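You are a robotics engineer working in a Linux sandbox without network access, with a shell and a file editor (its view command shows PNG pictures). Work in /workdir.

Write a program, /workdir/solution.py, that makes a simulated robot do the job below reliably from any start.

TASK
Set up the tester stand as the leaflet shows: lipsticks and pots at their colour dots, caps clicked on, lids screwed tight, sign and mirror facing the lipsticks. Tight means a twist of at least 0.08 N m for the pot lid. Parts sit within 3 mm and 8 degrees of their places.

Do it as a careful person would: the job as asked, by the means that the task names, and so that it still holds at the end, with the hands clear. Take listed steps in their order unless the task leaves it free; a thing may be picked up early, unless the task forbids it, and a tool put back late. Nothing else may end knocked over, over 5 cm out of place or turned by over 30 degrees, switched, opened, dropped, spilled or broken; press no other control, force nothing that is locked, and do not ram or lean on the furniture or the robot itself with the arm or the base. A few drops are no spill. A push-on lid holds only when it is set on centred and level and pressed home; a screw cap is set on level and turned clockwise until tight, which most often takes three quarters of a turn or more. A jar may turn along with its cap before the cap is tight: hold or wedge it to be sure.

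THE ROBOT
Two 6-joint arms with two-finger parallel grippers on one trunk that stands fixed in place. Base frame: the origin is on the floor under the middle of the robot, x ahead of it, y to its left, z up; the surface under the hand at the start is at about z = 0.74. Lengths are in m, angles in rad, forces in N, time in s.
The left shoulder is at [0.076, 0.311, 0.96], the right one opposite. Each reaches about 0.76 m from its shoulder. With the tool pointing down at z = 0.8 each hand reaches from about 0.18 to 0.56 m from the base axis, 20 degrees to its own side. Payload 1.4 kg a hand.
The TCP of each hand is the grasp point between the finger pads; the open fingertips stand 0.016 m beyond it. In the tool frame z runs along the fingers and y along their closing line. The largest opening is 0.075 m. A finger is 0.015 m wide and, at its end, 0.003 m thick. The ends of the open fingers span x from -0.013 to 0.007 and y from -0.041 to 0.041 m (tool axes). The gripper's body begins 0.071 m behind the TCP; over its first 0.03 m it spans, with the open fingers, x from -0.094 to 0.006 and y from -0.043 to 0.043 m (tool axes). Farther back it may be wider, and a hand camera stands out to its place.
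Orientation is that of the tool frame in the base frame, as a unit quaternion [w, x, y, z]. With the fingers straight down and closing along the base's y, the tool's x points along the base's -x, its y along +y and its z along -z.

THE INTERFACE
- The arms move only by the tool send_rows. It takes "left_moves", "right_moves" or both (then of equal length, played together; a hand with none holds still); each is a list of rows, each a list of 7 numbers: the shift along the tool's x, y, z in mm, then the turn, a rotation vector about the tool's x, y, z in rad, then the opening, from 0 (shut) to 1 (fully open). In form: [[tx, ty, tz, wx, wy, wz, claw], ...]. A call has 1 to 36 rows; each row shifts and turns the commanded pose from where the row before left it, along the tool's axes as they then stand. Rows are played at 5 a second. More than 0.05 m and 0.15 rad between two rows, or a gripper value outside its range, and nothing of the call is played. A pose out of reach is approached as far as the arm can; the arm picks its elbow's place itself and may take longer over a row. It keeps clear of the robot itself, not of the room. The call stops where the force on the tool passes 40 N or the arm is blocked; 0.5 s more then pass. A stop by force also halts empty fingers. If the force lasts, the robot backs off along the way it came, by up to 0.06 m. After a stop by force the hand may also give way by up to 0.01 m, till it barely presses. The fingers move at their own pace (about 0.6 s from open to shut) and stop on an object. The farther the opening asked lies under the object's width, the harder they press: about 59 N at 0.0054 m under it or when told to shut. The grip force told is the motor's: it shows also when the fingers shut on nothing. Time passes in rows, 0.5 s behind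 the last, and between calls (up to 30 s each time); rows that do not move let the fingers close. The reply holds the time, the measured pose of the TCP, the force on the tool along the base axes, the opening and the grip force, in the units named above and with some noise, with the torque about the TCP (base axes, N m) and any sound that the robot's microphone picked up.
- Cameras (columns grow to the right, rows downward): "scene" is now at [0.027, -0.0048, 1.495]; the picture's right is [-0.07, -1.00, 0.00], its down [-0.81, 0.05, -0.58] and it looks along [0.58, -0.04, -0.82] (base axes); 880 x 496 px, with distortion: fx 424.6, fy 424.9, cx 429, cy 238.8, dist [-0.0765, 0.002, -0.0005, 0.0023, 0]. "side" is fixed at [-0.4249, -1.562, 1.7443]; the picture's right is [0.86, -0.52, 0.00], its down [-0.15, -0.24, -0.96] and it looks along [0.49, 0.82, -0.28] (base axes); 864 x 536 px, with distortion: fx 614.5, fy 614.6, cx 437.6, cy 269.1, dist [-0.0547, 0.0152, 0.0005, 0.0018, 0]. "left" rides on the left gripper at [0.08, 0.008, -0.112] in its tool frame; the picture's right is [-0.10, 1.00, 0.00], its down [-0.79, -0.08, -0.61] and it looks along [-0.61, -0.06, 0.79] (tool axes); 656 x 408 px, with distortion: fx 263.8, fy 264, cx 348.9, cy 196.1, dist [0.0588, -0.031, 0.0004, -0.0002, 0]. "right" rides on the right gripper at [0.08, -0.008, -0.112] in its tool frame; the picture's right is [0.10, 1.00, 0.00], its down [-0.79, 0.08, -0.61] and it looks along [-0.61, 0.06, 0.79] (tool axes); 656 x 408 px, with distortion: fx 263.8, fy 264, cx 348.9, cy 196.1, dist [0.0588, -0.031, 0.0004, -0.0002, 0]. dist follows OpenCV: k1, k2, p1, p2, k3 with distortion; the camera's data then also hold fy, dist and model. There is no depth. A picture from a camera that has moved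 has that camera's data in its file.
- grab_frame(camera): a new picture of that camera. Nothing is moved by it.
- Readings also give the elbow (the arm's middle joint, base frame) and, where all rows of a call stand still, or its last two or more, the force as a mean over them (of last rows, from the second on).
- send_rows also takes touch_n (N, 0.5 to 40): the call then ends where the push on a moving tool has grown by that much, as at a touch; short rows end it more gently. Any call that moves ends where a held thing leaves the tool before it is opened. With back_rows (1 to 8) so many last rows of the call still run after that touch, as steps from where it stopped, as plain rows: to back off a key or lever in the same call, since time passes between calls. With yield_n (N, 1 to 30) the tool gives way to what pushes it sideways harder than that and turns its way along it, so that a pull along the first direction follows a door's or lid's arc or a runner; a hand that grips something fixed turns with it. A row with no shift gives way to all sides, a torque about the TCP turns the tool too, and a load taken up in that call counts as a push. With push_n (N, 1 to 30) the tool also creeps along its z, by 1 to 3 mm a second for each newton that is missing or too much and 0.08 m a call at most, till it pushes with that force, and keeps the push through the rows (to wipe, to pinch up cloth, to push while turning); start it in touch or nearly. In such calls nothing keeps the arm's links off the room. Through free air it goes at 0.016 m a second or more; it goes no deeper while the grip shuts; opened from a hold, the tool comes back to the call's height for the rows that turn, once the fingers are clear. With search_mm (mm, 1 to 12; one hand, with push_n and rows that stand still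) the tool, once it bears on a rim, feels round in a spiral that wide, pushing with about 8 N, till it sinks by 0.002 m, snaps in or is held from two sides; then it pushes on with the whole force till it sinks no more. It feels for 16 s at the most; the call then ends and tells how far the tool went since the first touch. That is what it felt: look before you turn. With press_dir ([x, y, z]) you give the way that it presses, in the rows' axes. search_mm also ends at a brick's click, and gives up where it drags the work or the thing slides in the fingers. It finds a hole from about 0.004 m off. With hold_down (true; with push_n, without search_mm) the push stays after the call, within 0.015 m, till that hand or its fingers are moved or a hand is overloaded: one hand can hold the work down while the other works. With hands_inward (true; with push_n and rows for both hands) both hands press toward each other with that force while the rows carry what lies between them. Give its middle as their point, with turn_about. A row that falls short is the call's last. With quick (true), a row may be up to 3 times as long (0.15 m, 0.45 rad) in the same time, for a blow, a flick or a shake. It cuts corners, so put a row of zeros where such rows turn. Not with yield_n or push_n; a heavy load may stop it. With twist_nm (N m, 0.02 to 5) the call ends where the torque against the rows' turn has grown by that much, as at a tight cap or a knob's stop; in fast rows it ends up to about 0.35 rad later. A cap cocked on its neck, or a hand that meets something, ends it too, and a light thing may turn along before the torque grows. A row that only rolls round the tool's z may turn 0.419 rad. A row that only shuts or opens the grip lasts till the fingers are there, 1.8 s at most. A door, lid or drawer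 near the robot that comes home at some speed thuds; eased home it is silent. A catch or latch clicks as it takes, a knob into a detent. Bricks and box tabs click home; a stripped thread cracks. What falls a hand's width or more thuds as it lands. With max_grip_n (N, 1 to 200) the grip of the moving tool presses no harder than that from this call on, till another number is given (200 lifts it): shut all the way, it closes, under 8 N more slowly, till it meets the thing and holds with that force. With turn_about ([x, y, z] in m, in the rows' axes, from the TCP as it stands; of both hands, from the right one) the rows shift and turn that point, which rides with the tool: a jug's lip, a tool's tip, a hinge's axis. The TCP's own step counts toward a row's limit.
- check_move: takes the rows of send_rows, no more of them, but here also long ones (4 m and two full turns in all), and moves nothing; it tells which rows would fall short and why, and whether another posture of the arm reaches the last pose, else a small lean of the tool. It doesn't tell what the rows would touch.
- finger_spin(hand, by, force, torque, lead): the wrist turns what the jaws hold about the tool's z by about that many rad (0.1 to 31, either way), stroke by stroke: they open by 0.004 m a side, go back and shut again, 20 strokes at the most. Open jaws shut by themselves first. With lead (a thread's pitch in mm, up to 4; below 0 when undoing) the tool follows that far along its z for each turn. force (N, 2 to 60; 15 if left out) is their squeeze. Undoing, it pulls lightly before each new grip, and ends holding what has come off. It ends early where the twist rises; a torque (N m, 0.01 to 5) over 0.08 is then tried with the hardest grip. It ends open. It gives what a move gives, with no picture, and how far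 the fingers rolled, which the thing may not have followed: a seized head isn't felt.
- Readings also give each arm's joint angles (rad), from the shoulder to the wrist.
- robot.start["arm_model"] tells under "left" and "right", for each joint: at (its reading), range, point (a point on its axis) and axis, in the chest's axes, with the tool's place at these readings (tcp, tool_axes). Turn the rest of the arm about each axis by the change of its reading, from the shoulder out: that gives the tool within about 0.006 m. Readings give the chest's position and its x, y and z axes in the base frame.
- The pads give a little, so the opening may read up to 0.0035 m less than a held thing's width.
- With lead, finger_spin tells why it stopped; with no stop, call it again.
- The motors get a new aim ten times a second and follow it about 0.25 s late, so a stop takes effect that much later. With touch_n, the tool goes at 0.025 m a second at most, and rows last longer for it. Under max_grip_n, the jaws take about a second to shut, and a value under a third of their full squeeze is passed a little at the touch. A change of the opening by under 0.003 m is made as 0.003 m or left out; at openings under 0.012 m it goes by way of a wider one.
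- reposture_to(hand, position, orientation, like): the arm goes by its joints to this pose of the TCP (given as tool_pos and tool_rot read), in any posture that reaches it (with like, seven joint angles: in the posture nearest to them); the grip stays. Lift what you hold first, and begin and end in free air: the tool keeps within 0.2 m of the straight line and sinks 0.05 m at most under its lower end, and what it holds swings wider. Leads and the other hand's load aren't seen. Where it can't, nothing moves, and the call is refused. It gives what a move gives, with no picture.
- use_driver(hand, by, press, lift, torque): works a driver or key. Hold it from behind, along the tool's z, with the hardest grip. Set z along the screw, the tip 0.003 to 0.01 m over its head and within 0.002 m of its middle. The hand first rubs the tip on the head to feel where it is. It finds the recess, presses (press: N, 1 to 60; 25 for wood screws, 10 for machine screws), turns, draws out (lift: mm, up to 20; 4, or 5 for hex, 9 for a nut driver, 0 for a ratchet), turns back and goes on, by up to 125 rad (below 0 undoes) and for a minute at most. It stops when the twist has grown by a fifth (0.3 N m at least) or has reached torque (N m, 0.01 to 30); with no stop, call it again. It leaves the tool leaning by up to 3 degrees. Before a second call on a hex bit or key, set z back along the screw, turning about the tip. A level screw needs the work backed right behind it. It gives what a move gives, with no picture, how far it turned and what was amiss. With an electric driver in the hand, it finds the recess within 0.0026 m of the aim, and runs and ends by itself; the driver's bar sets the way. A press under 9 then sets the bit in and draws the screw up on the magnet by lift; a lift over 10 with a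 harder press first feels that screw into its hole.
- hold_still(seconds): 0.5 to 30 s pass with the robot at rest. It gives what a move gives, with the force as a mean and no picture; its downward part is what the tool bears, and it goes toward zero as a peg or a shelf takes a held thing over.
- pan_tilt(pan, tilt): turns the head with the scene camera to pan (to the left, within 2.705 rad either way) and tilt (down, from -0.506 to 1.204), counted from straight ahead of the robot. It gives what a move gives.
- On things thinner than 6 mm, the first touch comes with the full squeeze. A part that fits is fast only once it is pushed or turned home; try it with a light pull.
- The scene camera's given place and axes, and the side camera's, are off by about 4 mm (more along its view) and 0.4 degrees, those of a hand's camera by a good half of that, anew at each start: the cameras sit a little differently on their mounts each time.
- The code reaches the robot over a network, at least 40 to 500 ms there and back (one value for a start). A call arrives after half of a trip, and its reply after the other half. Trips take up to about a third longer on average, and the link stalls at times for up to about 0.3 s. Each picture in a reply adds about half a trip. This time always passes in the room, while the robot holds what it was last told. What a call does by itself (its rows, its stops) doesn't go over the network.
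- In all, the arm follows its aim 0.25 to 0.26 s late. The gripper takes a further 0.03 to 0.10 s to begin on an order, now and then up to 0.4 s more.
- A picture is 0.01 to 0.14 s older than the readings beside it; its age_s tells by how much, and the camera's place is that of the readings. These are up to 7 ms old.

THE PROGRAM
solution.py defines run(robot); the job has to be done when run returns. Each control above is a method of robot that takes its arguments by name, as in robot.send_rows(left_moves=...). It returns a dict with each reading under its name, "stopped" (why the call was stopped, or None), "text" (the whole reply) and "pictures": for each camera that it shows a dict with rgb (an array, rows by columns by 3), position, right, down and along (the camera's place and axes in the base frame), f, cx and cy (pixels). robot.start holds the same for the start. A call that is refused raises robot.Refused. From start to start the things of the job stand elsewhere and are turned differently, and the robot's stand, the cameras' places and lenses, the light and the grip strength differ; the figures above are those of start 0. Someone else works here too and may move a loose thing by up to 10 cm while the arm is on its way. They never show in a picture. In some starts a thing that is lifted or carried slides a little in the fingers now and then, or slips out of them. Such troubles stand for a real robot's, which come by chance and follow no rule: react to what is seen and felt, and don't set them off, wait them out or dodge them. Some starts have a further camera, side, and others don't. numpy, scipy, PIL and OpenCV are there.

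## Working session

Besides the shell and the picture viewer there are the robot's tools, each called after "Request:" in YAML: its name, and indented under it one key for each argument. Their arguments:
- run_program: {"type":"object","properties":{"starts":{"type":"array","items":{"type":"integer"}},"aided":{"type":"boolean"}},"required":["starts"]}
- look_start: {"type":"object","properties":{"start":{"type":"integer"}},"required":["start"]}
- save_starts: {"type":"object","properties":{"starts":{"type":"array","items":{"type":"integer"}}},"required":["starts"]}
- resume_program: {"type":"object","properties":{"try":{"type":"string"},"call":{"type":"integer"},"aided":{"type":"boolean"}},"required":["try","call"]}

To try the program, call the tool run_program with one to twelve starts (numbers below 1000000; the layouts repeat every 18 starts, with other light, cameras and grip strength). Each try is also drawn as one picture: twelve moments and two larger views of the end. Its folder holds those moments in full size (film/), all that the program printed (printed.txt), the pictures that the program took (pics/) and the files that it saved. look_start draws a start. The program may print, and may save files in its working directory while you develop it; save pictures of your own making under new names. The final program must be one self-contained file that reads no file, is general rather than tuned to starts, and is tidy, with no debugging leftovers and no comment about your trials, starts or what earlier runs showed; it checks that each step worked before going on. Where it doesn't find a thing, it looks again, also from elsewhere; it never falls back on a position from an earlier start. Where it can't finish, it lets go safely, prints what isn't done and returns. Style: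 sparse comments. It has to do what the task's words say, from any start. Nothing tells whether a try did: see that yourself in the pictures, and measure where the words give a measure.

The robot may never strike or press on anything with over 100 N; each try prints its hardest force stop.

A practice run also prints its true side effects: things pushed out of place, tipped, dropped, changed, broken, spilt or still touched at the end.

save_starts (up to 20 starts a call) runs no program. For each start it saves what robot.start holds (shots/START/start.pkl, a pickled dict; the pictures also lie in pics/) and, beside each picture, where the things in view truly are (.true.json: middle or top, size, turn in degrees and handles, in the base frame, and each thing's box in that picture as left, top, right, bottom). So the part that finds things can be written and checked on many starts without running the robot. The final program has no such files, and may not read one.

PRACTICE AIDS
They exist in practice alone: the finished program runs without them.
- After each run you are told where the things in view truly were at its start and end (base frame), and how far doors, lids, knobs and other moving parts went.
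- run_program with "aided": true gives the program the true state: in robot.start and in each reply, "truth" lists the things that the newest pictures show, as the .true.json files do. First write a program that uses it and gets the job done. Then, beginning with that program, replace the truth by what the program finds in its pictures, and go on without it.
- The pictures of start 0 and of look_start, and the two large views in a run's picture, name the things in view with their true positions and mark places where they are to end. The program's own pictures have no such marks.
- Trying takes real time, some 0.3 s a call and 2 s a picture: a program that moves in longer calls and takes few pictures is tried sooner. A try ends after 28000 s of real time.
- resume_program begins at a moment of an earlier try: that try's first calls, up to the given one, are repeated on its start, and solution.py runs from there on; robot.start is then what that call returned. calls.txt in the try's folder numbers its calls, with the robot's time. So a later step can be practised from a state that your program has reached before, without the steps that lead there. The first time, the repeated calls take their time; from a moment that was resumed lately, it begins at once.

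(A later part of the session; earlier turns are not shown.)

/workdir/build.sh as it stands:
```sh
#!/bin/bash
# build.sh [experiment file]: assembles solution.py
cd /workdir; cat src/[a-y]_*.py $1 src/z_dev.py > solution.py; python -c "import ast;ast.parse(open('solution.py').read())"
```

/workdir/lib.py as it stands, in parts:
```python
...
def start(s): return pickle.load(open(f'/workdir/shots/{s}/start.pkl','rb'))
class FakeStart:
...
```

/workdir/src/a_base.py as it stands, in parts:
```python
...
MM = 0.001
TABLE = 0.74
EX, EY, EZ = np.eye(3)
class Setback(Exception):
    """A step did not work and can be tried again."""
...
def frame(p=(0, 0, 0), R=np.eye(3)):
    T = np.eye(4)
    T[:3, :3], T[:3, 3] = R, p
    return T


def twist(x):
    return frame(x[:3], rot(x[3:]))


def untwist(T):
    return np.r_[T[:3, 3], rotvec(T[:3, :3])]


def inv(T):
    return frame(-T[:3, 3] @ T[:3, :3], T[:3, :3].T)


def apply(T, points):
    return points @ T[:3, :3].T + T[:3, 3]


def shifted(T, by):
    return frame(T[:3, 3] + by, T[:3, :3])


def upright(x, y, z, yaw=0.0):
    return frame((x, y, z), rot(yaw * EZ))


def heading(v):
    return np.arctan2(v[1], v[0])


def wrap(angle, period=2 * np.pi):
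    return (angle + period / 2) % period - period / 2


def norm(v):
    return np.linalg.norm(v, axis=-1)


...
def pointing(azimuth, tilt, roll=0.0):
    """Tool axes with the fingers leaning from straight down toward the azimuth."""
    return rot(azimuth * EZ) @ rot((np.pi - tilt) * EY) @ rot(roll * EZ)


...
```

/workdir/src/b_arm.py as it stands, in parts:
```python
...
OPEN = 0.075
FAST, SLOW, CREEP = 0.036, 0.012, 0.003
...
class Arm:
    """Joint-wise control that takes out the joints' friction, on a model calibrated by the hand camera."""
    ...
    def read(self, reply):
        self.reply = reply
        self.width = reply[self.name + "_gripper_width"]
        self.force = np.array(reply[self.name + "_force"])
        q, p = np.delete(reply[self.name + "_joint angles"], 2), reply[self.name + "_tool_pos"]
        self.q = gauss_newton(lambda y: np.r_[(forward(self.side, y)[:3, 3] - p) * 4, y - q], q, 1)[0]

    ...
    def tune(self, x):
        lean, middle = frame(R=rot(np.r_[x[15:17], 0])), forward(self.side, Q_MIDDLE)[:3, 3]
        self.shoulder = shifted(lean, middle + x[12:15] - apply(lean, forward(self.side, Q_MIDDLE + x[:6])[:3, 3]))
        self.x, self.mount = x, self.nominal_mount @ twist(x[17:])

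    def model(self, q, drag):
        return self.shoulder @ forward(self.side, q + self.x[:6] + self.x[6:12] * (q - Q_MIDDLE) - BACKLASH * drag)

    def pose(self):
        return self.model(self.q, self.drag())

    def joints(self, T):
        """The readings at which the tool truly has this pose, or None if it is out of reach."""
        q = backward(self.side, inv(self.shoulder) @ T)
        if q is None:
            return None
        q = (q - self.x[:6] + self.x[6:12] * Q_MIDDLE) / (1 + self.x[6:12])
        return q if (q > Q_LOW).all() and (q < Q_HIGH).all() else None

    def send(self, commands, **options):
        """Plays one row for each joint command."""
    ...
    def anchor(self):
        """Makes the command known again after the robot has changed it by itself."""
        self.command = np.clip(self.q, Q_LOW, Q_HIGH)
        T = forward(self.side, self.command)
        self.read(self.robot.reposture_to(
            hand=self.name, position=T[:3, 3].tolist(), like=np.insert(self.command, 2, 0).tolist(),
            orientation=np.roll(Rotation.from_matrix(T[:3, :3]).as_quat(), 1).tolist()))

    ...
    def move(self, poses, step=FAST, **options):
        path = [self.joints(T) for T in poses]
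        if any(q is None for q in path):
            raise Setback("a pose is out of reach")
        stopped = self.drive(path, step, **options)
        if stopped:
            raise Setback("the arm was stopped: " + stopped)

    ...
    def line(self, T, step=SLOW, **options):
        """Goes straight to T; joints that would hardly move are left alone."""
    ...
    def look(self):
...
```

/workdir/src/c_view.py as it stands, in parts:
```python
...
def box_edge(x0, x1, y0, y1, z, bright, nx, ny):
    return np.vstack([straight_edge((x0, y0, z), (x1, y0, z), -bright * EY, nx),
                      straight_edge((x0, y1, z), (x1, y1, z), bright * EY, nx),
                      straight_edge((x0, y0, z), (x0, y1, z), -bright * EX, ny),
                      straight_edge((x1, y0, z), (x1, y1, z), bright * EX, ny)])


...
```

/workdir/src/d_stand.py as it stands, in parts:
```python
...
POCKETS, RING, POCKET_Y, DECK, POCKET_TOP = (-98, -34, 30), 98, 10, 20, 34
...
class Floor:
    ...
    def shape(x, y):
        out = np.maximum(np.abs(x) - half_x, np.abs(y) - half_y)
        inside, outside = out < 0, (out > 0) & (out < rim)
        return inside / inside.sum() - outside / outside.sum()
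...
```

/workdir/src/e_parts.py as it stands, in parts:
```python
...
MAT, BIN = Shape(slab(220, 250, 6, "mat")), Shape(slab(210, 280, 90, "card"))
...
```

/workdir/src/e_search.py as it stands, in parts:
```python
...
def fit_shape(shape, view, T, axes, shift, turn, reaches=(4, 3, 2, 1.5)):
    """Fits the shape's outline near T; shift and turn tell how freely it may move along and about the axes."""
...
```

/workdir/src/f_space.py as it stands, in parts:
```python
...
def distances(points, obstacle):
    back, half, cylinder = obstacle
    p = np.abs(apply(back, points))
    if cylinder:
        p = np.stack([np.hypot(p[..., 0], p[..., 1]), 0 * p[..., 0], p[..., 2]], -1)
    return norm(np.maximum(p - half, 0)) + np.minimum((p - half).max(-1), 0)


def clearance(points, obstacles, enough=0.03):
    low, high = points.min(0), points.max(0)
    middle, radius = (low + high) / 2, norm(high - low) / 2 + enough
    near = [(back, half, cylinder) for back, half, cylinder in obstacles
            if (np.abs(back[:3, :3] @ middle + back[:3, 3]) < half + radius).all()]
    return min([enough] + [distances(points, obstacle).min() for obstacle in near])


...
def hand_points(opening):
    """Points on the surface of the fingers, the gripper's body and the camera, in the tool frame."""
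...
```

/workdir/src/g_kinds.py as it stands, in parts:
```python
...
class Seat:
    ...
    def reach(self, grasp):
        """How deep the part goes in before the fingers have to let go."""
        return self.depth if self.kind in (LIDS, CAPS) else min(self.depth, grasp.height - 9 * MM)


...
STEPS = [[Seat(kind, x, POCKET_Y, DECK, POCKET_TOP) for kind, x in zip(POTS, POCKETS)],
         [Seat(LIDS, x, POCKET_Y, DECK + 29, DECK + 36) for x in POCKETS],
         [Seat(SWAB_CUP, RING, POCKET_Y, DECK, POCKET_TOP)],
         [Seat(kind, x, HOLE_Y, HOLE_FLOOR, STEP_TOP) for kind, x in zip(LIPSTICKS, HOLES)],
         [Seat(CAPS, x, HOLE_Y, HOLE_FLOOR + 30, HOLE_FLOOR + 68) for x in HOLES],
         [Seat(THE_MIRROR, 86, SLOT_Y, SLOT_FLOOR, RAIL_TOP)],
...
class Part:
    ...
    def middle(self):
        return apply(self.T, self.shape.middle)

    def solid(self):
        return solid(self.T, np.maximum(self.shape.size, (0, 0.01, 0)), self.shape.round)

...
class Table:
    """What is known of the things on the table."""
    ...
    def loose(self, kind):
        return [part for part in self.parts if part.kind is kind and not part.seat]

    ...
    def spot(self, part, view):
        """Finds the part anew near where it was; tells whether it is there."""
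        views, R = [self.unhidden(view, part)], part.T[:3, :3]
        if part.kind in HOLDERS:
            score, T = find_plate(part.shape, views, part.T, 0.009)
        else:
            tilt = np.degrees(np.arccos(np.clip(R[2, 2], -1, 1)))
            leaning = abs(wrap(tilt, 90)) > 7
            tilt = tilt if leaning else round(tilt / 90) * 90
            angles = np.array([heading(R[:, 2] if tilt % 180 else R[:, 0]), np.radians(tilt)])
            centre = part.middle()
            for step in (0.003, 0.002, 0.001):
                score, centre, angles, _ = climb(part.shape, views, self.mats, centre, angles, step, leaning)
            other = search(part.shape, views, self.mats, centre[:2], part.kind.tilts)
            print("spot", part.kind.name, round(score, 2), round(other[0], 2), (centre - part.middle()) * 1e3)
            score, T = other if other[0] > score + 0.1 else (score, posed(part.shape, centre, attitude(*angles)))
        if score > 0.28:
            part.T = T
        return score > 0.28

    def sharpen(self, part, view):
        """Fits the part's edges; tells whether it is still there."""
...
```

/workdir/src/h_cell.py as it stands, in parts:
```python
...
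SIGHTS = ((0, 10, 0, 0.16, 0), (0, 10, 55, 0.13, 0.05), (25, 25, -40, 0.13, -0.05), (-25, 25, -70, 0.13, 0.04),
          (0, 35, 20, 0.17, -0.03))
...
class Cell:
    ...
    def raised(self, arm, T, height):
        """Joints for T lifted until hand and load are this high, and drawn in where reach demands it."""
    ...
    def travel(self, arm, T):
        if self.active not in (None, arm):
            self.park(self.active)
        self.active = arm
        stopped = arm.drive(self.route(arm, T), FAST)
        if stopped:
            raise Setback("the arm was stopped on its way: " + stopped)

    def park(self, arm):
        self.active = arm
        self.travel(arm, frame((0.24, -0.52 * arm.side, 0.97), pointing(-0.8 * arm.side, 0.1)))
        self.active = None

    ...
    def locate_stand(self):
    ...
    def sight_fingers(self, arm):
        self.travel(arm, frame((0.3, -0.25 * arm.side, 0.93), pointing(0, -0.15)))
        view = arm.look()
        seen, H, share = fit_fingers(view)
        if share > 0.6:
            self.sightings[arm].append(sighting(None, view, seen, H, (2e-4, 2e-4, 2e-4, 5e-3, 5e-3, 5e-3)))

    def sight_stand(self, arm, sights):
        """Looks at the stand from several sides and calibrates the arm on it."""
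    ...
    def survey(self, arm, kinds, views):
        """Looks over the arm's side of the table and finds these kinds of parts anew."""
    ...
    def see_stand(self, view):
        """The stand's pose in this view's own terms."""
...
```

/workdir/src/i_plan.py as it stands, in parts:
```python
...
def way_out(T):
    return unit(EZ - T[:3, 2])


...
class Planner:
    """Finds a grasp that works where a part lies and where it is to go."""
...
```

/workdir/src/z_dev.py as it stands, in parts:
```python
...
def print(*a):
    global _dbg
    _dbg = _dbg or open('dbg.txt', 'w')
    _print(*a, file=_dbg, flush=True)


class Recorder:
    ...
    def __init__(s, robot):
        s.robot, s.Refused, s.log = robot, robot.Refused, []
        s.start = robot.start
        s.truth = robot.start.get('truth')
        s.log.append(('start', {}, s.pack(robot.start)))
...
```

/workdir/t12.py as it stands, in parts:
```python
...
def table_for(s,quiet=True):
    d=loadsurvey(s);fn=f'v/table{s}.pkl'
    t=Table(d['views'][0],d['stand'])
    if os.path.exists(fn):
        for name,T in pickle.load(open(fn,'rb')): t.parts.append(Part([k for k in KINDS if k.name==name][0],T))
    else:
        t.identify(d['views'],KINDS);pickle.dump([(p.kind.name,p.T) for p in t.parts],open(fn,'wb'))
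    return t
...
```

View /workdir/start0/pics/000_scene.png

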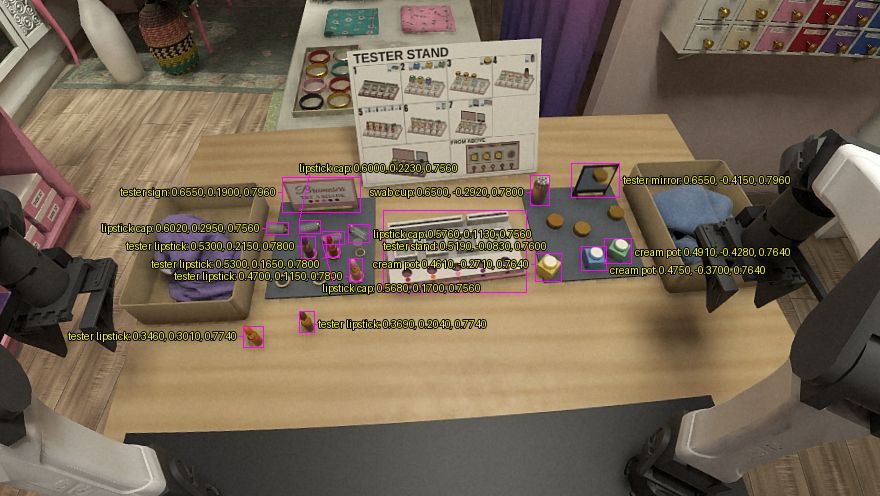

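```bash
cd /workdir; cat > t.py <<'E'
from t12 import *
for s in range(18):
    t=table_for(s);T=t.stand
    out=box_edge(-140,140,-75,75,10,1,24,12)[:,:3]
    near=sorted((round(distances(apply(T,out),p.solid()).min()*1e3),p.kind.name) for p in t.parts)[:2]
    print(s,T[:2,3].round(3),round(np.degrees(heading(T[:3,0]))),[ (m[:2,3].round(3).tolist(),round(np.degrees(heading(m[:3,0])))) for m in t.mats],near,[(p.kind.name,p.middle()[:2].round(2).tolist()) for p in t.parts if p.middle()[0]<.44 and -.3<p.middle()[1]<.2])
E
python t.py; cat runs/008_start0/dbg.txt | head -40; head -30 runs/008_start0/calls.txt
```

```text
0 [ 0.515 -0.085] -86 [([0.563, 0.188], -89), ([0.564, -0.372], -89)] [(19, 'yellow pot'), (28, 'cap')] []
1 [ 0.529 -0.135] -165 [([0.565, 0.191], -89), ([0.567, -0.369], -89)] [(31, 'yellow pot'), (48, 'cap')] []
2 [ 0.54  -0.091] -90 [([0.572, 0.191], -87), ([0.564, -0.36], -88)] [(19, 'yellow pot'), (22, 'cap')] []
3 [ 0.496 -0.041] -90 [([0.524, 0.239], -91), ([0.521, -0.322], -91)] [(15, 'cap'), (28, 'lid')] [('yellow pot', [0.43, -0.25])]
4 [ 0.544 -0.075] 168 [([0.57, 0.186], -90), ([0.572, -0.373], -89)] [(73, 'yellow pot'), (83, 'cap')] [('brown lipstick', [0.34, 0.19])]
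5 [ 0.551 -0.092] -90 [([0.576, 0.187], -90), ([0.579, -0.372], -89)] [(16, 'yellow pot'), (22, 'pink lipstick')] [('orange lipstick', [0.35, 0.2]), ('brown lipstick', [0.3, 0.2])]
6 [ 0.534 -0.056] 166 [([0.571, 0.197], -90), ([0.573, -0.358], -89)] [(48, 'pink lipstick'), (82, 'swab cup')] []
7 [ 0.54  -0.029] -90 [([0.567, 0.252], -91), ([0.567, -0.308], -91)] [(11, 'cap'), (29, 'cap')] []
8 [ 0.529 -0.102] 90 [([0.56, 0.188], -91), ([0.564, -0.371], -89)] [(-2, 'cap'), (4, 'pink lipstick')] []
9 [ 0.537 -0.091] -90 [([0.57, 0.194], -92), ([0.565, -0.371], -89)] [(11, 'cap'), (21, 'yellow pot')] [('brown lipstick', [0.39, 0.19])]
10 [ 0.544 -0.09 ] -90 [([0.572, 0.189], -91), ([0.56, -0.371], -91)] [(6, 'cap'), (10, 'cap')] []
11 [0.48  0.017] -90 [([0.505, 0.298], -90), ([0.505, -0.263], -91)] [(-6, 'cap'), (27, 'lid')] [('yellow pot', [0.44, -0.18]), ('blue pot', [0.42, -0.26])]
12 [ 0.511 -0.131] -169 [([0.571, 0.188], -89), ([0.572, -0.372], -89)] [(52, 'yellow pot'), (76, 'lid')] []
13 [ 0.535 -0.127] -167 [([0.569, 0.183], -91), ([0.577, -0.375], -91)] [(62, 'lid'), (74, 'yellow pot')] [('brown lipstick', [0.4, 0.19])]
14 [ 0.481 -0.146] -178 [([0.566, 0.134], -91), ([0.565, -0.424], -91)] [(40, 'cap'), (63, 'lid')] []
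15 [0.505 0.01 ] -95 [([0.558, 0.296], -90), ([0.551, -0.271], -89)] [(18, 'cap'), (53, 'lid')] []
16 [ 0.471 -0.094] 154 [([0.562, 0.18], -91), ([0.564, -0.371], -91)] [(73, 'lid'), (84, 'yellow pot')] []
17 [ 0.485 -0.038] -168 [([0.556, 0.285], -91), ([0.555, -0.274], -89)] [(62, 'yellow pot'), (88, 'lid')] []
1 0.9 s reposture_to
2 1.7 s reposture_to
3 5.7 s send_rows
4 7.2 s send_rows
5 8.2 s send_rows
6 9.0 s send_rows
7 9.8 s send_rows
8 10.6 s send_rows
9 11.4 s send_rows
10 12.2 s send_rows
11 13.0 s send_rows
12 13.8 s send_rows
13 14.6 s send_rows
14 15.4 s send_rows
15 16.2 s send_rows
16 17.0 s send_rows
17 17.9 s send_rows
18 18.7 s send_rows
19 19.5 s send_rows
20 20.3 s send_rows
21 21.1 s send_rows
22 21.9 s send_rows
23 22.9 s send_rows
24 23.7 s send_rows
25 24.6 s send_rows
26 25.4 s send_rows
27 26.2 s send_rows
28 27.0 s send_rows
29 27.8 s send_rows
30 28.8 s send_rowscat: runs/008_start0/dbg.txt: No such file or directory
```

```bash
cd /workdir; cat > src/j_stand.py <<'E'
# ---------------------------------------------------------------- bringing the stand near

STAND_RIM = box_edge(-140, 140, -75, 75, 16, 1, 24, 12)[:, :3]


def work_place(table):
    """Where both arms reach every seat from above: near the robot, with the lipsticks in front."""
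    obstacles = [solid(mat, MAT.size + 0.02 * EZ) for mat in table.mats] + [part.solid() for part in table.parts]
    places = [upright(x, y, TABLE, -np.pi / 2) for x in (0.335, 0.32) for y in (-0.05, -0.03, -0.07, -0.01, 0.01)]
    return max(places, key=lambda T: clearance(apply(T, STAND_RIM), obstacles, 0.022))


def stand_grips():
    """Cost, tool pose in the stand's frame, opening and width of the grips across the pockets' walls."""
    for tilt in np.radians((0, 10, 20, 30)):
        ways = [(0, -2, 0, azimuth, 0.046, 0.0264) for azimuth in (np.pi / 2, -np.pi / 2)]
        ways += [(0.3, x, 2, azimuth, 0.058, 0.0462) for azimuth in (0, np.pi) for x in POCKETS[1:]]
        for cost, x, y, azimuth, opening, width in ways:
            R = pointing(azimuth, tilt)
            yield cost + tilt, frame(np.array([x, POCKET_Y + y, DECK + 4]) * MM - R[:, 2] * 0.015, R), opening, width


def stand_paths(start, goal):
    """Cost and poses of ways to the goal, or to a part of the turn toward it."""
    yaw, shift = heading(start[:3, 0]), (goal - start)[:2, 3]
    turn = wrap(heading(goal[:3, 0]) - yaw)
    for turn in {turn, turn - np.sign(turn) * 2 * np.pi if abs(turn) > 2.6 else turn}:
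        for share, late, aside, back in itertools.product((1, 0.75, 0.5), (0.2, 0.5, 0.75), (0, 0.6), (0, 0.04)):
            yield 2 * (1 - share) * abs(turn) + back, [
                upright(*start[:2, 3] + shift * np.clip([t / (0.4 + late / 2), (t - aside) / (1 - aside)], 0, 1)
                        - (back * np.sin(np.pi * t ** 2), 0), TABLE, yaw + share * turn * np.clip((t - late) / (1 - late), 0, 1))
                for t in np.linspace(0, 1, 11)]


def plan_shift(table, arm, goal):
    obstacles = table.fixed + [part.solid() for part in table.parts]
    mats = [solid(shifted(mat, 0.012 * EZ), MAT.size) for mat in table.mats]
    paths = [(cost + sum(20 * (0.02 - clearance(apply(T, STAND_RIM), obstacles, 0.02))
                         + 5 * (0.005 - clearance(apply(T, STAND_RIM), mats, 0.005)) for T in path[1:]), path)
             for cost, path in stand_paths(table.stand, goal)]
    best = None
    for cost, path in sorted(paths, key=lambda pair: pair[0]):
        for awkward, grip, opening, width in stand_grips():
            if best and best[0] <= cost + awkward:
                continue
            if all(arm.joints(shifted(T @ grip, z * EZ)) is not None for T in path for z in (0, 0.03)):
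                gap = min(clearance(apply(T @ grip, hand_points(opening)), obstacles, 0.02) for T in path[::2])
                if gap > 0.006 and (not best or cost + awkward + 50 * (0.02 - gap) < best[0]):
                    best = cost + awkward + 50 * (0.02 - gap), arm, path, grip, opening, width
    return best


E
cat > src/k_job.py <<'E'
# ---------------------------------------------------------------- the job

class Job(Cell):
    def prepare(self):
        for arm in self.arms.values():
            arm.anchor()
            arm.opening = OPEN
            self.park(arm)
        view = self.locate_stand()
        for name, arm in self.arms.items():
            self.sight_fingers(arm)
            self.sight_stand(arm, SIGHTS)
            self.survey(arm, [kind for kind in KINDS if kind.hand == name], [view])

    def shift_stand(self, goal):
        plans = [plan for arm in self.arms.values() if (plan := plan_shift(self.table, arm, goal))]
        if not plans:
            raise Setback("the stand is out of reach")
        cost, arm, path, grip, opening, width = min(plans, key=lambda plan: plan[0])
        print("stand grip", arm.name, cost, grip[:3, 3], np.degrees(np.arccos(-grip[2, 2])), width)
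        arm.opening = opening
        self.travel(arm, shifted(path[0] @ grip, 0.03 * EZ))
        for height in (0.018, 0):
            arm.line(shifted(self.see_stand(arm.look()) @ grip, height * EZ))
        self.see_stand(arm.look())
        try:
            if abs(arm.grip(0) - width) > 0.005:
                raise Setback("the grip missed the stand")
            arm.line(shifted(arm.pose(), 0.016 * EZ))
            arm.move([shifted(T @ grip, 0.018 * EZ) for T in path[1:]], 0.02)
        finally:
            self.descend(arm, arm.pose()[2, 3] - grip[2, 3] - TABLE)
            self.release(arm, opening)

    def bring_stand(self):
        goal = work_place(self.table)
        for _ in range(5):
            off = untwist(inv(goal) @ self.table.stand)
            print("stand off", off)
            if norm(off[:2]) < 0.02 and abs(off[5]) < 0.12:
                break
            try:
                self.shift_stand(goal)
            except Setback as setback:
                print(setback)
            self.locate_stand()
        for arm in self.arms.values():
            self.sight_stand(arm, SIGHTS[:3])

    def descend(self, arm, depth, step=SLOW):
        if depth > 0:
            arm.line(shifted(arm.pose(), -depth * EZ), step)

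    def release(self, arm, opening):
        """Takes the strain off the arm, opens the fingers and draws them back."""
        arm.command, commanded = arm.q + np.clip(arm.command - arm.q, *arm.lag / 2), arm.command
        arm.command, relaxed = commanded, arm.command
        arm.send([relaxed])
        arm.held = None
        arm.grip(opening)
        T = arm.pose()
        for back in (0.04, 0.028, 0.015):
            if arm.joints(shifted(T, way_out(T) * back)) is not None:
                return arm.line(shifted(T, way_out(T) * back))

    def see_hold(self, arm, view):
        """Finds how the part sits in the fingers."""
        part = arm.held
        T, found = fit_shape(part.shape, view, view.tool @ arm.hold, view.tool[:3, :3], (0.002, 0.0003, 0.001), (0.004, 0.03, 0.004))
        score = part.shape.score([view], T[:3, :3], apply(T, part.shape.middle[None]))[0]
        print("hold", round(found, 2), round(score, 2), (untwist(inv(view.tool) @ T @ inv(arm.hold)) * 1e3).round(1), "foot", ((inv(view.tool) @ T)[:3, 3] - arm.hold[:3, 3]) * 1e3)
        arm.hold, part.T = inv(view.tool) @ T, T

    def take(self, arm, part, seat, plan):
        """Grasps and lifts the part; returns the plan as it stands after a close look."""
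        arm.opening = OPEN
        T, before = part.T @ plan[1].G, part.T
        height = TABLE + (0.125 if part.kind in HOLDERS else 0.088)
        self.travel(arm, arm.model(self.raised(arm, shifted(T, way_out(T) * 0.02), height), 0))
        if not self.table.spot(part, arm.look()):
            raise Setback("the %s is not where it was" % part.kind.name)
        moved = untwist(inv(before) @ part.T)
        if norm(moved[:3]) > 0.003 or norm(moved[3:]) > 0.08 or arm.joints(part.T @ plan[1].G) is None:
            plan = Planner(self.table, arm, part).plan(seat)
            if not plan:
                raise Setback("the %s is out of reach" % part.kind.name)
        grasp = plan[1]
        print("take", part.kind.name, round(plan[0], 2), plan[3], "lean", np.degrees(np.arctan2(-grasp.square[2, 0], -grasp.square[2, 2])).round(), "skew", grasp.skew, grasp.opening, grasp.height)
        arm.opening = grasp.opening
        T = part.T @ grasp.G
        self.travel(arm, shifted(T, way_out(T) * 0.045))
        for back in (0.02, 0):
            if arm.line(shifted(part.T @ grasp.G, way_out(T) * back)):
                raise Setback("the hand was stopped near the " + part.kind.name)
            if not self.table.sharpen(part, arm.look()):
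                raise Setback("the %s is not where it was" % part.kind.name)
        miss = untwist(inv(arm.pose()) @ part.T @ grasp.G)
        print("miss", (miss * 1e3).round(1))
        if norm(miss[:3]) > 2 * MM:
            arm.line(part.T @ grasp.G)
            miss = untwist(inv(arm.pose()) @ part.T @ grasp.G)
            print("miss", (miss * 1e3).round(1))
        width = arm.grip(0, part.kind.squeeze)
        print("width", width, arm.reply[arm.name + "_gripper_force"])
        if not -0.0045 < width - grasp.width < 0.002:
            self.release(arm, grasp.opening)
            raise Setback("the grip missed the " + part.kind.name)
        arm.held, arm.hold = part, twist(miss * (1, 0, 1, 0, 1, 0)) @ inv(grasp.square)
        arm.line(shifted(arm.pose(), 0.018 * EZ))
        self.see_hold(arm, arm.look())
        return plan

    def set_down(self, arm, goal, grasp):
        part = arm.held
        self.travel(arm, shifted(goal, 0.018 * EZ) @ inv(arm.hold))
        self.see_hold(arm, arm.look())
        arm.line(shifted(goal, -1.5 * MM * EZ) @ inv(arm.hold))
        print("down", (untwist(inv(goal) @ arm.pose() @ arm.hold) * 1e3).round(1))
        self.release(arm, round(grasp.width + 0.012, 3))
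        part.T = goal

    def over_seat(self, arm, rim):
        """Looks; returns the pose of the held part at the seat's rim, and how far its foot is from there."""
        view = arm.look()
        self.see_hold(arm, view)
        goal = self.see_stand(view) @ rim
        off = untwist(inv(goal) @ arm.held.T)
        print("off", (off * 1e3).round(1))
        return goal, off[:3]

    def insert(self, arm, seat, goal, grasp):
        rim = seat.T @ upright(0, 0, seat.depth, heading((inv(self.table.stand) @ goal)[:3, 0]))
        self.travel(arm, shifted(self.table.stand @ rim, 0.02 * EZ) @ inv(arm.hold))
        goal, off = self.over_seat(arm, rim)
        probe = min(seat.reach(grasp), 0.008)
        for attempt in range(4):
            arm.line(shifted(goal, 4 * MM * EZ) @ inv(arm.hold))
            goal, off = self.over_seat(arm, rim)
            arm.line(shifted(goal, -probe * EZ) @ inv(arm.hold), CREEP)
            goal, off = self.over_seat(arm, rim)
            print("force", arm.force)
            if off[2] < -probe / 2:
                break
        else:
            raise Setback("the %s does not go in" % seat.kind.name)
        self.descend(arm, off[2] + seat.reach(grasp))

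    def place(self, part, seat, plan):
        arm = self.arms[part.kind.hand]
        cost, grasp, goal, final = self.take(arm, part, seat, plan)
        if not final:
            return self.set_down(arm, goal, grasp)
        self.insert(arm, seat, goal, grasp)
        self.release(arm, round(grasp.width + 0.009, 3))
        part.T, part.seat = self.table.stand @ seat.T @ frame(R=(inv(self.table.stand) @ goal)[:3, :3]), seat
        view = arm.look()
        stand = self.see_stand(view)
        T, found = fit_shape(part.shape, view, stand @ inv(self.table.stand) @ part.T, np.eye(3), (0.0005, 0.0005, 0.01), (0.02, 0.02, 0.02))
        print("seated", round(found, 2), (untwist(inv(stand @ seat.T) @ T) * 1e3).round(1))

    def fill(self, seats):
        for seat in seats:
            arm = self.arms[seat.kind.hand]
            for _ in range(4):
                if any(part.seat is seat for part in self.table.parts):
                    break
                plans = [(plan, part) for part in self.table.loose(seat.kind) if (plan := Planner(self.table, arm, part).plan(seat))]
                if not plans:
                    print("no plan", seat.kind.name)
                    break
                plan, part = min(plans, key=lambda pair: pair[0][0])
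                print("=====", seat.kind.name, "call", len(self.robot.log) - 1, self.robot.clock)
                self.place(part, seat, plan)


def run(robot):
    job = Job(robot)
    job.prepare()
    job.bring_stand()
E
cat >> src/z_dev.py <<'E'


def save_state(job, name):
    import pickle
    t, seats = job.table, [s for step in STEPS for s in step]
    pickle.dump(dict(
        arms={h: dict(x=a.x, lag=a.lag, command=a.command, opening=a.opening, q=a.q, width=a.width, sightings=job.sightings[a],
                      held=a.held and t.parts.index(a.held), hold=getattr(a, 'hold', None)) for h, a in job.arms.items()},
        active=job.active and job.active.name, head=job.head, stands=job.stands,
        table={k: v for k, v in t.__dict__.items() if k != 'parts'},
        parts=[(p.kind.name, p.T, p.seat and seats.index(p.seat)) for p in t.parts]), open(name + '.state', 'wb'))
    print('STATE', name, 'call', len(job.robot.log) - 1, job.robot.clock)


def load_state(job, pattern):
    import pickle, glob
    d, seats = pickle.load(open(glob.glob('/workdir/runs/' + pattern + '.state')[0], 'rb')), [s for step in STEPS for s in step]
    t = job.table = Table.__new__(Table)
    t.__dict__.update(d['table']); t.parts = []
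    for name, T, seat in d['parts']:
        t.parts.append(Part([k for k in KINDS + [HOOPS] if k.name == name][0], T)); t.parts[-1].seat = None if seat is None else seats[seat]
    for h, v in d['arms'].items():
        a = job.arms[h]; a.tune(v['x']); job.sightings[a] = v['sightings']
        a.lag, a.command, a.opening, a.q, a.width, a.hold = v['lag'], v['command'], v['opening'], v['q'], v['width'], v['hold']
        a.held = None if v['held'] is None else t.parts[v['held']]
    job.active, job.head, job.stands = job.arms.get(d['active']), d['head'], d['stands']
E
cat > exp/e4.py <<'E'
def run(robot):
    job = Job(robot)
    job.prepare()
    job.bring_stand()
    save_state(job,'ready')
    job.fill(STEPS[0])
    save_state(job,'pots')
    job.fill(STEPS[3])
    save_state(job,'sticks')
    job.park(job.active)
E
cat > t.py <<'E'
from t12 import *
for s in range(18):
    t=table_for(s);t0=time.time();goal=work_place(t)
    arms={h:Arm(FakeStart(start(0)),h) for h in('left','right')}
    o=[]
    for a in arms.values():
        p=plan_shift(t,a,goal)
        if p: o.append((a.name,round(p[0],2),round(np.degrees(heading(p[2][-1][:3,0]))),round(np.degrees(np.arccos(-p[3][2,2]))),p[5],round(1e3*min(clearance(apply(T,STAND_RIM),[x.solid() for x in t.parts]) for T in p[2]))))
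    print(s,goal[:2,3],*[' '.join(map(str,x))+' |' for x in o],round(time.time()-t0,1))
E
python t.py
```

```text
0 [ 0.335 -0.05 ] left 1.45 -90 30 0.0462 19 | right 0.17 -90 10 0.0264 19 | 0.7
1 [ 0.335 -0.05 ] right 0.0 -90 0 0.0264 30 | 0.5
2 [ 0.335 -0.05 ] right 0.42 -90 20 0.0264 18 | 0.5
3 [ 0.32 -0.03] left 0.96 -90 20 0.0462 14 | right 0.55 -90 10 0.0264 13 | 0.6
4 [ 0.335 -0.05 ] right 0.47 -90 10 0.0462 30 | 0.6
5 [ 0.335 -0.05 ] right 0.52 -90 20 0.0264 16 | 0.5
6 [ 0.335 -0.05 ] right 0.47 -90 10 0.0462 30 | 0.6
7 [ 0.335 -0.05 ] left 1.05 -90 30 0.0264 10 | right 0.35 -90 20 0.0264 10 | 0.6
8 [ 0.335 -0.05 ] right 1.15 -90 0 0.0462 -1 | 0.9
9 [ 0.335 -0.05 ] right 0.66 -90 20 0.0264 11 | 0.5
10 [ 0.335 -0.05 ] right 0.86 -90 20 0.0264 6 | 0.5
11 [0.335 0.01 ] left 0.77 -90 10 0.0264 -3 | right 0.94 -90 20 0.0264 -3 | 0.4
12 [ 0.335 -0.05 ] right 0.0 -90 0 0.0264 30 | 0.4
13 [ 0.335 -0.05 ] right 0.0 -90 0 0.0264 26 | 0.5
14 [ 0.335 -0.05 ] right 0.0 -90 0 0.0264 30 | 0.5
15 [ 0.335 -0.01 ] left 0.35 -90 20 0.0264 18 | right 0.35 -90 20 0.0264 18 | 0.4
16 [ 0.335 -0.05 ] left 2.85 -148 30 0.0462 30 | right 0.3 -90 0 0.0462 30 | 0.8
17 [ 0.335 -0.01 ] left 0.35 -90 20 0.0264 30 | right 0.0 -90 0 0.0264 30 | 0.5
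```

```bash
cd /workdir; python - <<'E'
p='src/k_job.py';s=open(p).read()
a=s.index("        arm.command, commanded =");b=s.index("        arm.held = None\n        arm.grip(opening)")
s=s[:a]+"        arm.send([arm.q + np.clip(arm.command - arm.q, *arm.lag / 2)])\n"+s[b:]
open(p,'w').write(s)
E
./build.sh exp/e4.py
```

```text
(no output)
```

Request:
run_program:
  starts: [0,1,6]

```text
start 0: the program ran to its end; ended at 196 s after 95 calls; force stops 0; side effects: none; picture: runs/011_start0/film.png
truly, at the start (base frame, m): tester stand middle [0.519, -0.083, 0.76], turned -86.0 degrees; tester lipstick middle [0.53, 0.165, 0.78], turned -90.0 degrees; tester lipstick middle [0.346, 0.301, 0.774], turned 80.0 degrees; tester lipstick middle [0.47, 0.115, 0.78], turned -90.0 degrees; tester lipstick middle [0.53, 0.215, 0.78], turned -90.0 degrees; tester lipstick middle [0.369, 0.204, 0.774], turned 170.0 degrees; cream pot middle [0.491, -0.428, 0.764], turned 50.0 degrees; cream pot middle [0.461, -0.271, 0.764], turned 135.0 degrees; cream pot middle [0.475, -0.37, 0.764], turned -90.0 degrees; swab cup middle [0.65, -0.292, 0.78], turned -179.0 degrees; tester sign middle [0.655, 0.19, 0.796], turned -90.0 degrees; tester mirror middle [0.655, -0.415, 0.796], turned -90.0 degrees; lipstick cap middle [0.602, 0.295, 0.756], turned 79.0 degrees; lipstick cap middle [0.6, 0.223, 0.756], turned 100.0 degrees; lipstick cap middle [0.568, 0.17, 0.756], turned -78.0 degrees; lipstick cap middle [0.576, 0.113, 0.756], turned -125.0 degrees
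truly, at the end (base frame, m): tester stand middle [0.339, -0.055, 0.76], turned -89.0 degrees; tester lipstick middle [0.53, 0.165, 0.78], turned -90.0 degrees; tester lipstick middle [0.346, 0.301, 0.774], turned 80.0 degrees; tester lipstick middle [0.47, 0.115, 0.78], turned -90.0 degrees; tester lipstick middle [0.53, 0.215, 0.78], turned -90.0 degrees; tester lipstick middle [0.369, 0.204, 0.774], turned 170.0 degrees; cream pot middle [0.491, -0.428, 0.764], turned 50.0 degrees; cream pot middle [0.461, -0.271, 0.764], turned 135.0 degrees; cream pot middle [0.475, -0.37, 0.764], turned -90.0 degrees; swab cup middle [0.65, -0.292, 0.78], turned -179.0 degrees; tester sign middle [0.655, 0.19, 0.796], turned -90.0 degrees; tester mirror middle [0.655, -0.415, 0.796], turned -90.0 degrees; lipstick cap middle [0.602, 0.295, 0.756], turned 79.0 degrees; lipstick cap middle [0.6, 0.223, 0.756], turned 100.0 degrees; lipstick cap middle [0.568, 0.17, 0.756], turned -78.0 degrees; lipstick cap middle [0.576, 0.113, 0.756], turned -125.0 degrees
able.spot(part, arm.look()):
           ~~~~~~~~~~~~~~~^^^^^^^^^^^^^^^^^^
  File "solution.py", line 1163, in spot
    score, centre, angles, _ = climb(part.shape, views, self.mats, centre, angles, step, leaning)
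                               ~~~~~^^^^^^^^^^^^^^^^^^^^^^^^^^^^^^^^^^^^^^^^^^^^^^^^^^^^^^^^^^^^^
  File "solution.py", line 913, in climb
    for k in [0] * bool(not shape.round or abs(np.sin(angles[1])) > 0.01) + [1] * leaning:
                                                                            ~~~~^~~~~~~~~
TypeError: can't multiply sequence by non-int of type 'numpy.bool'

start 1: the program ran to its end; ended at 176 s after 81 calls; force stops 0; side effects: none; picture: runs/011_start1/film.png
truly, at the start (base frame, m): tester stand middle [0.528, -0.136, 0.76], turned -165.0 degrees; tester lipstick middle [0.53, 0.165, 0.78], turned -90.0 degrees; tester lipstick middle [0.448, 0.29, 0.78], turned 177.0 degrees; tester lipstick middle [0.47, 0.115, 0.78], turned -90.0 degrees; tester lipstick middle [0.53, 0.24, 0.78], turned 38.0 degrees; tester lipstick middle [0.468, 0.159, 0.78], turned -109.0 degrees; cream pot middle [0.475, -0.44, 0.764], turned -90.0 degrees; cream pot middle [0.466, -0.282, 0.764], turned 0.0 degrees; cream pot middle [0.487, -0.373, 0.764], turned 90.0 degrees; swab cup middle [0.602, -0.315, 0.78], turned 125.0 degrees; tester sign middle [0.655, 0.19, 0.796], turned -90.0 degrees; tester mirror middle [0.655, -0.415, 0.796], turned -90.0 degrees; lipstick cap middle [0.607, 0.277, 0.756], turned 96.0 degrees; lipstick cap middle [0.593, 0.185, 0.756], turned -36.0 degrees; lipstick cap middle [0.576, 0.143, 0.756], turned -42.0 degrees; lipstick cap middle [0.632, 0.029, 0.75], turned 101.0 degrees
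truly, at the end (base frame, m): tester stand middle [0.348, -0.049, 0.76], turned -90.0 degrees; tester lipstick middle [0.53, 0.165, 0.78], turned -90.0 degrees; tester lipstick middle [0.448, 0.291, 0.78], turned 177.0 degrees; tester lipstick middle [0.47, 0.115, 0.78], turned -90.0 degrees; tester lipstick middle [0.53, 0.241, 0.78], turned 38.0 degrees; tester lipstick middle [0.468, 0.159, 0.78], turned -109.0 degrees; cream pot middle [0.475, -0.44, 0.764], turned -90.0 degrees; cream pot middle [0.466, -0.282, 0.764], turned 0.0 degrees; cream pot middle [0.487, -0.373, 0.764], turned 90.0 degrees; swab cup middle [0.602, -0.315, 0.78], turned 125.0 degrees; tester sign middle [0.655, 0.19, 0.796], turned -90.0 degrees; tester mirror middle [0.655, -0.415, 0.796], turned -90.0 degrees; lipstick cap middle [0.607, 0.277, 0.756], turned 96.0 degrees; lipstick cap middle [0.593, 0.186, 0.756], turned -36.0 degrees; lipstick cap middle [0.576, 0.144, 0.756], turned -42.0 degrees; lipstick cap middle [0.632, 0.029, 0.75], turned 101.0 degrees
able.spot(part, arm.look()):
           ~~~~~~~~~~~~~~~^^^^^^^^^^^^^^^^^^
  File "solution.py", line 1163, in spot
    score, centre, angles, _ = climb(part.shape, views, self.mats, centre, angles, step, leaning)
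                               ~~~~~^^^^^^^^^^^^^^^^^^^^^^^^^^^^^^^^^^^^^^^^^^^^^^^^^^^^^^^^^^^^^
  File "solution.py", line 913, in climb
    for k in [0] * bool(not shape.round or abs(np.sin(angles[1])) > 0.01) + [1] * leaning:
                                                                            ~~~~^~~~~~~~~
TypeError: can't multiply sequence by non-int of type 'numpy.bool'

start 6: the program ran to its end; ended at 171 s after 81 calls; force stops 0; side effects: none; picture: runs/011_start6/film.png
truly, at the start (base frame, m): tester stand middle [0.526, -0.065, 0.76], turned 165.0 degrees; tester lipstick middle [0.53, 0.165, 0.78], turned -90.0 degrees; tester lipstick middle [0.3, 0.301, 0.774], turned -157.0 degrees; tester lipstick middle [0.489, 0.083, 0.78], turned -69.0 degrees; tester lipstick middle [0.537, 0.248, 0.78], turned -138.0 degrees; tester lipstick middle [0.449, 0.229, 0.78], turned 110.0 degrees; cream pot middle [0.475, -0.44, 0.764], turned -90.0 degrees; cream pot middle [0.485, -0.265, 0.764], turned 15.0 degrees; cream pot middle [0.479, -0.333, 0.764], turned 154.0 degrees; swab cup middle [0.629, -0.266, 0.78], turned 87.0 degrees; tester sign middle [0.655, 0.19, 0.796], turned -90.0 degrees; tester mirror middle [0.655, -0.415, 0.796], turned -90.0 degrees; lipstick cap middle [0.572, 0.294, 0.756], turned -79.0 degrees; lipstick cap middle [0.607, 0.224, 0.756], turned -103.0 degrees; lipstick cap middle [0.569, 0.154, 0.756], turned 124.0 degrees; lipstick cap middle [0.613, 0.103, 0.756], turned 96.0 degrees
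truly, at the end (base frame, m): tester stand middle [0.336, -0.06, 0.76], turned -92.0 degrees; tester lipstick middle [0.53, 0.165, 0.78], turned -90.0 degrees; tester lipstick middle [0.3, 0.301, 0.774], turned -157.0 degrees; tester lipstick middle [0.489, 0.083, 0.78], turned -69.0 degrees; tester lipstick middle [0.537, 0.248, 0.78], turned -138.0 degrees; tester lipstick middle [0.449, 0.229, 0.78], turned 110.0 degrees; cream pot middle [0.475, -0.44, 0.764], turned -90.0 degrees; cream pot middle [0.485, -0.265, 0.764], turned 15.0 degrees; cream pot middle [0.479, -0.333, 0.764], turned 154.0 degrees; swab cup middle [0.629, -0.266, 0.78], turned 87.0 degrees; tester sign middle [0.655, 0.19, 0.796], turned -90.0 degrees; tester mirror middle [0.655, -0.415, 0.796], turned -90.0 degrees; lipstick cap middle [0.572, 0.294, 0.756], turned -79.0 degrees; lipstick cap middle [0.607, 0.224, 0.756], turned -103.0 degrees; lipstick cap middle [0.569, 0.154, 0.756], turned 124.0 degrees; lipstick cap middle [0.613, 0.103, 0.756], turned 96.0 degrees
able.spot(part, arm.look()):
           ~~~~~~~~~~~~~~~^^^^^^^^^^^^^^^^^^
  File "solution.py", line 1163, in spot
    score, centre, angles, _ = climb(part.shape, views, self.mats, centre, angles, step, leaning)
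                               ~~~~~^^^^^^^^^^^^^^^^^^^^^^^^^^^^^^^^^^^^^^^^^^^^^^^^^^^^^^^^^^^^^
  File "solution.py", line 913, in climb
    for k in [0] * bool(not shape.round or abs(np.sin(angles[1])) > 0.01) + [1] * leaning:
                                                                            ~~~~^~~~~~~~~
TypeError: can't multiply sequence by non-int of type 'numpy.bool'
```

```bash
cd /workdir; sed -i 's/leaning = abs(wrap(tilt, 90)) > 7/leaning = bool(abs(wrap(tilt, 90)) > 7)/' src/g_kinds.py; cat runs/011_start0/dbg.txt | grep -v '^  ' | head -70; grep STATE runs/011*/dbg.txt
cat > exp/e5.py <<'E'
def run(robot):
    job = Job(robot)
    load_state(job,'011_start0/ready')
    job.fill(STEPS[0])
    save_state(job,'pots')
    job.fill(STEPS[3])
    save_state(job,'sticks')
    job.park(job.active)
E
./build.sh exp/e5.py
```

```text
left 0.97 [  5.1   6.3   8.9  41.5   2.8 -36.5] [0. 0.]
left 0.95 [ 0.1  0.4  0.2  6.3  0.  -0.1] [0. 1. 1.]
left 0.94 [0.7 1.8 1.3 3.6 1.8 4. ] [1. 2. 1. 2.]
left 0.91 [ 1.   0.2 -0.3  1.1 -0.5  0.1] [1. 2. 2. 2. 1.]
left 0.96 [-0.8  0.6  0.1 -0.3  1.9 -0. ] [1. 2. 2. 2. 2. 2.]
found sign 0.53 [0.652  0.1888 0.796 ] [0. 0. 1.]
found red lipstick 0.54 [0.527  0.164  0.7798] [0. 0. 1.]
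found pink lipstick 0.49 [0.466  0.113  0.7798] [0. 0. 1.]
found purple lipstick 0.57 [0.529  0.214  0.7798] [0. 0. 1.]
found orange lipstick 0.62 [0.344  0.299  0.7738] [0. 0. 1.]
found brown lipstick 0.53 [0.366  0.202  0.7738] [0. 0. 1.]
found cap 0.83 [0.602 0.294 0.756] [0.2  0.98 0.  ]
found cap 0.7 [0.6   0.222 0.756] [-0.15  0.99  0.  ]
found cap 0.63 [0.575 0.111 0.756] [-0.54 -0.84  0.  ]
found cap 0.62 [0.567 0.169 0.756] [ 0.27 -0.96  0.  ]
found cap 0.48 [0.527  0.108  0.7675] [0. 0. 1.]
right 0.93 [  9.5  -3.9  -3.3 -42.3 -17.7 -14.6] [0. 0.]
right 0.94 [-0.8 -1.2 -1.5 -4.  -0.5 -0.9] [0. 1. 1.]
right 0.95 [-0.1  0.6 -0.1 -1.4  5.6 -2. ] [1. 1. 1. 1.]
right 0.96 [-0.1  1.7  0.9  3.9  1.7  1.9] [1. 1. 2. 2. 2.]
right 0.96 [-1.3  0.4  0.3 -1.5 -0.3  3.5] [1. 2. 3. 2. 2. 3.]
found mirror 0.42 [ 0.652 -0.42   0.796] [0. 0. 1.]
found green pot 0.64 [ 0.491 -0.433  0.764] [0. 0. 1.]
found yellow pot 0.56 [ 0.46  -0.274  0.764] [0. 0. 1.]
found blue pot 0.61 [ 0.475 -0.374  0.764] [0. 0. 1.]
found swab cup 0.5 [ 0.651  -0.294   0.7804] [0. 0. 1.]
found lid 0.55 [ 0.557  -0.374   0.7505] [0. 0. 1.]
found lid 0.54 [ 0.597  -0.466   0.7505] [0. 0. 1.]
found lid 0.47 [ 0.579  -0.321   0.7505] [0. 0. 1.]
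stand off [0.0349 0.1795 0.     0.     0.     0.074 ]
stand grip right 0.3490658503988659 [-0.002   0.0049  0.0381] 20.00000000000001 0.0264
stand 0.78 [ 0.4 -0.3 -0.7 -1.7 -0.4 -1.6]
stand 0.74 [-0.9 -0.1 -0.9 -1.8 -0.7  1.9]
stand 0.68 [-0.3  0.8  0.1  0.7  0.2  0.1]
stand off [ 0.0222 -0.0069  0.      0.      0.     -0.0326]
stand grip left 0.0 [-0.002  0.01   0.039] 0.0 0.0264
stand 0.75 [-0.  -0.9 -0.3 -0.3  3.3  0.3]
stand 0.7 [-0.2 -1.1  0.  -1.3  3.  -0.1]
stand 0.66 [-0.   0.9 -0.3 -1.7  2.  -0.3]
stand off [ 0.0075 -0.0003  0.      0.      0.      0.0135]
left 0.95 [-0.   0.1 -0.8  0.1 -4.3 -1.4] [1. 2. 1. 2. 2. 2. 2.]
left 0.85 [-0.4  0.2  0.4  3.8  0.6  3.3] [1. 2. 2. 2. 2. 2. 2. 1.]
left 0.94 [ 0.  -0.5 -0.5 -3.4  0.9 -1.2] [1. 2. 2. 2. 2. 2. 2. 2. 1.]
right 0.95 [-1.8 -0.3  0.8  1.1  5.9  2.6] [1. 2. 3. 3. 2. 3. 2.]
right 0.92 [-1.3  0.3 -0.1 -3.8  5.2  0.7] [1. 2. 3. 3. 2. 3. 2. 3.]
right 0.91 [-0.1  0.6 -0.2  1.3 -2.6  0.4] [1. 2. 3. 3. 3. 2. 2. 3. 1.]
STATE ready call 93 191.2
===== green pot call 93 191.2
Traceback (most recent call last):
TypeError: can't multiply sequence by non-int of type 'numpy.bool'

cpu 24 calls 96
runs/011_start0/dbg.txt:STATE ready call 93 191.2
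runs/011_start1/dbg.txt:STATE ready call 79 170.3
runs/011_start6/dbg.txt:STATE ready call 79 165.2
```

```bash
cd /workdir; python - <<'E'
p='src/z_dev.py';s=open(p).read()
s=s.replace("""def load_state(job, pattern):
    import pickle, glob
    d, seats = pickle.load(open(glob.glob('/workdir/runs/' + pattern + '.state')[0], 'rb')), [s for step in STEPS for s in step]
""","""def load_state(job, pattern='*/*'):
    import pickle, glob
    found = [(sum(norm(v['q'] - job.arms[h].q) for h, v in d['arms'].items()), f, d) for f in sorted(glob.glob('/workdir/runs/' + pattern + '.state'))[::-1] for d in [pickle.load(open(f, 'rb'))]]
    gap, f, d = min(found, key=lambda x: x[0])
    print('LOADED', f, gap)
    seats = [s for step in STEPS for s in step]
""")
s=s.replace("s.start = robot.start\n","s.start, s.clock = robot.start, robot.start['clock']\n")
open(p,'w').write(s)
E
sed -i "s/load_state(job,'011_start0\/ready')/load_state(job)/" exp/e5.py; ./build.sh exp/e5.py
```

```text
(no output)
```

Request:
resume_program:
  try: "011_start0"
  call: 93

```text
start 0: the program ran to its end; ended at 289 s after 82 calls; force stops 0; side effects: none; picture: runs/012_start0/film.png
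truly, at the start (base frame, m): tester stand middle [0.519, -0.083, 0.76], turned -86.0 degrees; tester lipstick middle [0.53, 0.165, 0.78], turned -90.0 degrees; tester lipstick middle [0.346, 0.301, 0.774], turned 80.0 degrees; tester lipstick middle [0.47, 0.115, 0.78], turned -90.0 degrees; tester lipstick middle [0.53, 0.215, 0.78], turned -90.0 degrees; tester lipstick middle [0.369, 0.204, 0.774], turned 170.0 degrees; cream pot middle [0.491, -0.428, 0.764], turned 50.0 degrees; cream pot middle [0.461, -0.271, 0.764], turned 135.0 degrees; cream pot middle [0.475, -0.37, 0.764], turned -90.0 degrees; swab cup middle [0.65, -0.292, 0.78], turned -179.0 degrees; tester sign middle [0.655, 0.19, 0.796], turned -90.0 degrees; tester mirror middle [0.655, -0.415, 0.796], turned -90.0 degrees; lipstick cap middle [0.602, 0.295, 0.756], turned 79.0 degrees; lipstick cap middle [0.6, 0.223, 0.756], turned 100.0 degrees; lipstick cap middle [0.568, 0.17, 0.756], turned -78.0 degrees; lipstick cap middle [0.576, 0.113, 0.756], turned -125.0 degrees
truly, at the end (base frame, m): tester stand middle [0.339, -0.055, 0.76], turned -89.0 degrees; tester lipstick middle [0.53, 0.165, 0.78], turned -90.0 degrees; tester lipstick middle [0.346, 0.301, 0.774], turned 80.0 degrees; tester lipstick middle [0.47, 0.115, 0.78], turned -90.0 degrees; tester lipstick middle [0.53, 0.215, 0.78], turned -90.0 degrees; tester lipstick middle [0.369, 0.204, 0.774], turned 170.0 degrees; cream pot middle [0.346, 0.042, 0.778], turned 91.0 degrees; cream pot middle [0.346, -0.021, 0.778], turned 90.0 degrees; cream pot middle [0.347, -0.085, 0.778], turned -90.0 degrees; swab cup middle [0.65, -0.292, 0.78], turned -179.0 degrees; tester sign middle [0.655, 0.19, 0.796], turned -90.0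 degrees; tester mirror middle [0.655, -0.415, 0.796], turned -90.0 degrees; lipstick cap middle [0.602, 0.295, 0.756], turned 79.0 degrees; lipstick cap middle [0.6, 0.223, 0.756], turned 100.0 degrees; lipstick cap middle [0.568, 0.17, 0.756], turned -78.0 degrees; lipstick cap middle [0.576, 0.113, 0.756], turned -125.0 degrees
ast):
  File "solution.py", line 1778, in run
    _run(rec)
    ~~~~^^^^^
  File "solution.py", line 1733, in run
    job.fill(STEPS[3])
    ~~~~~~~~^^^^^^^^^^
  File "solution.py", line 1721, in fill
    self.place(part, seat, plan)
    ~~~~~~~~~~^^^^^^^^^^^^^^^^^^
  File "solution.py", line 1698, in place
    cost, grasp, goal, final = self.take(arm, part, seat, plan)
                               ~~~~~~~~~^^^^^^^^^^^^^^^^^^^^^^^
  File "solution.py", line 1644, in take
    raise Setback("the %s is not where it was" % part.kind.name)
<run_path>.Setback: the red lipstick is not where it was
```

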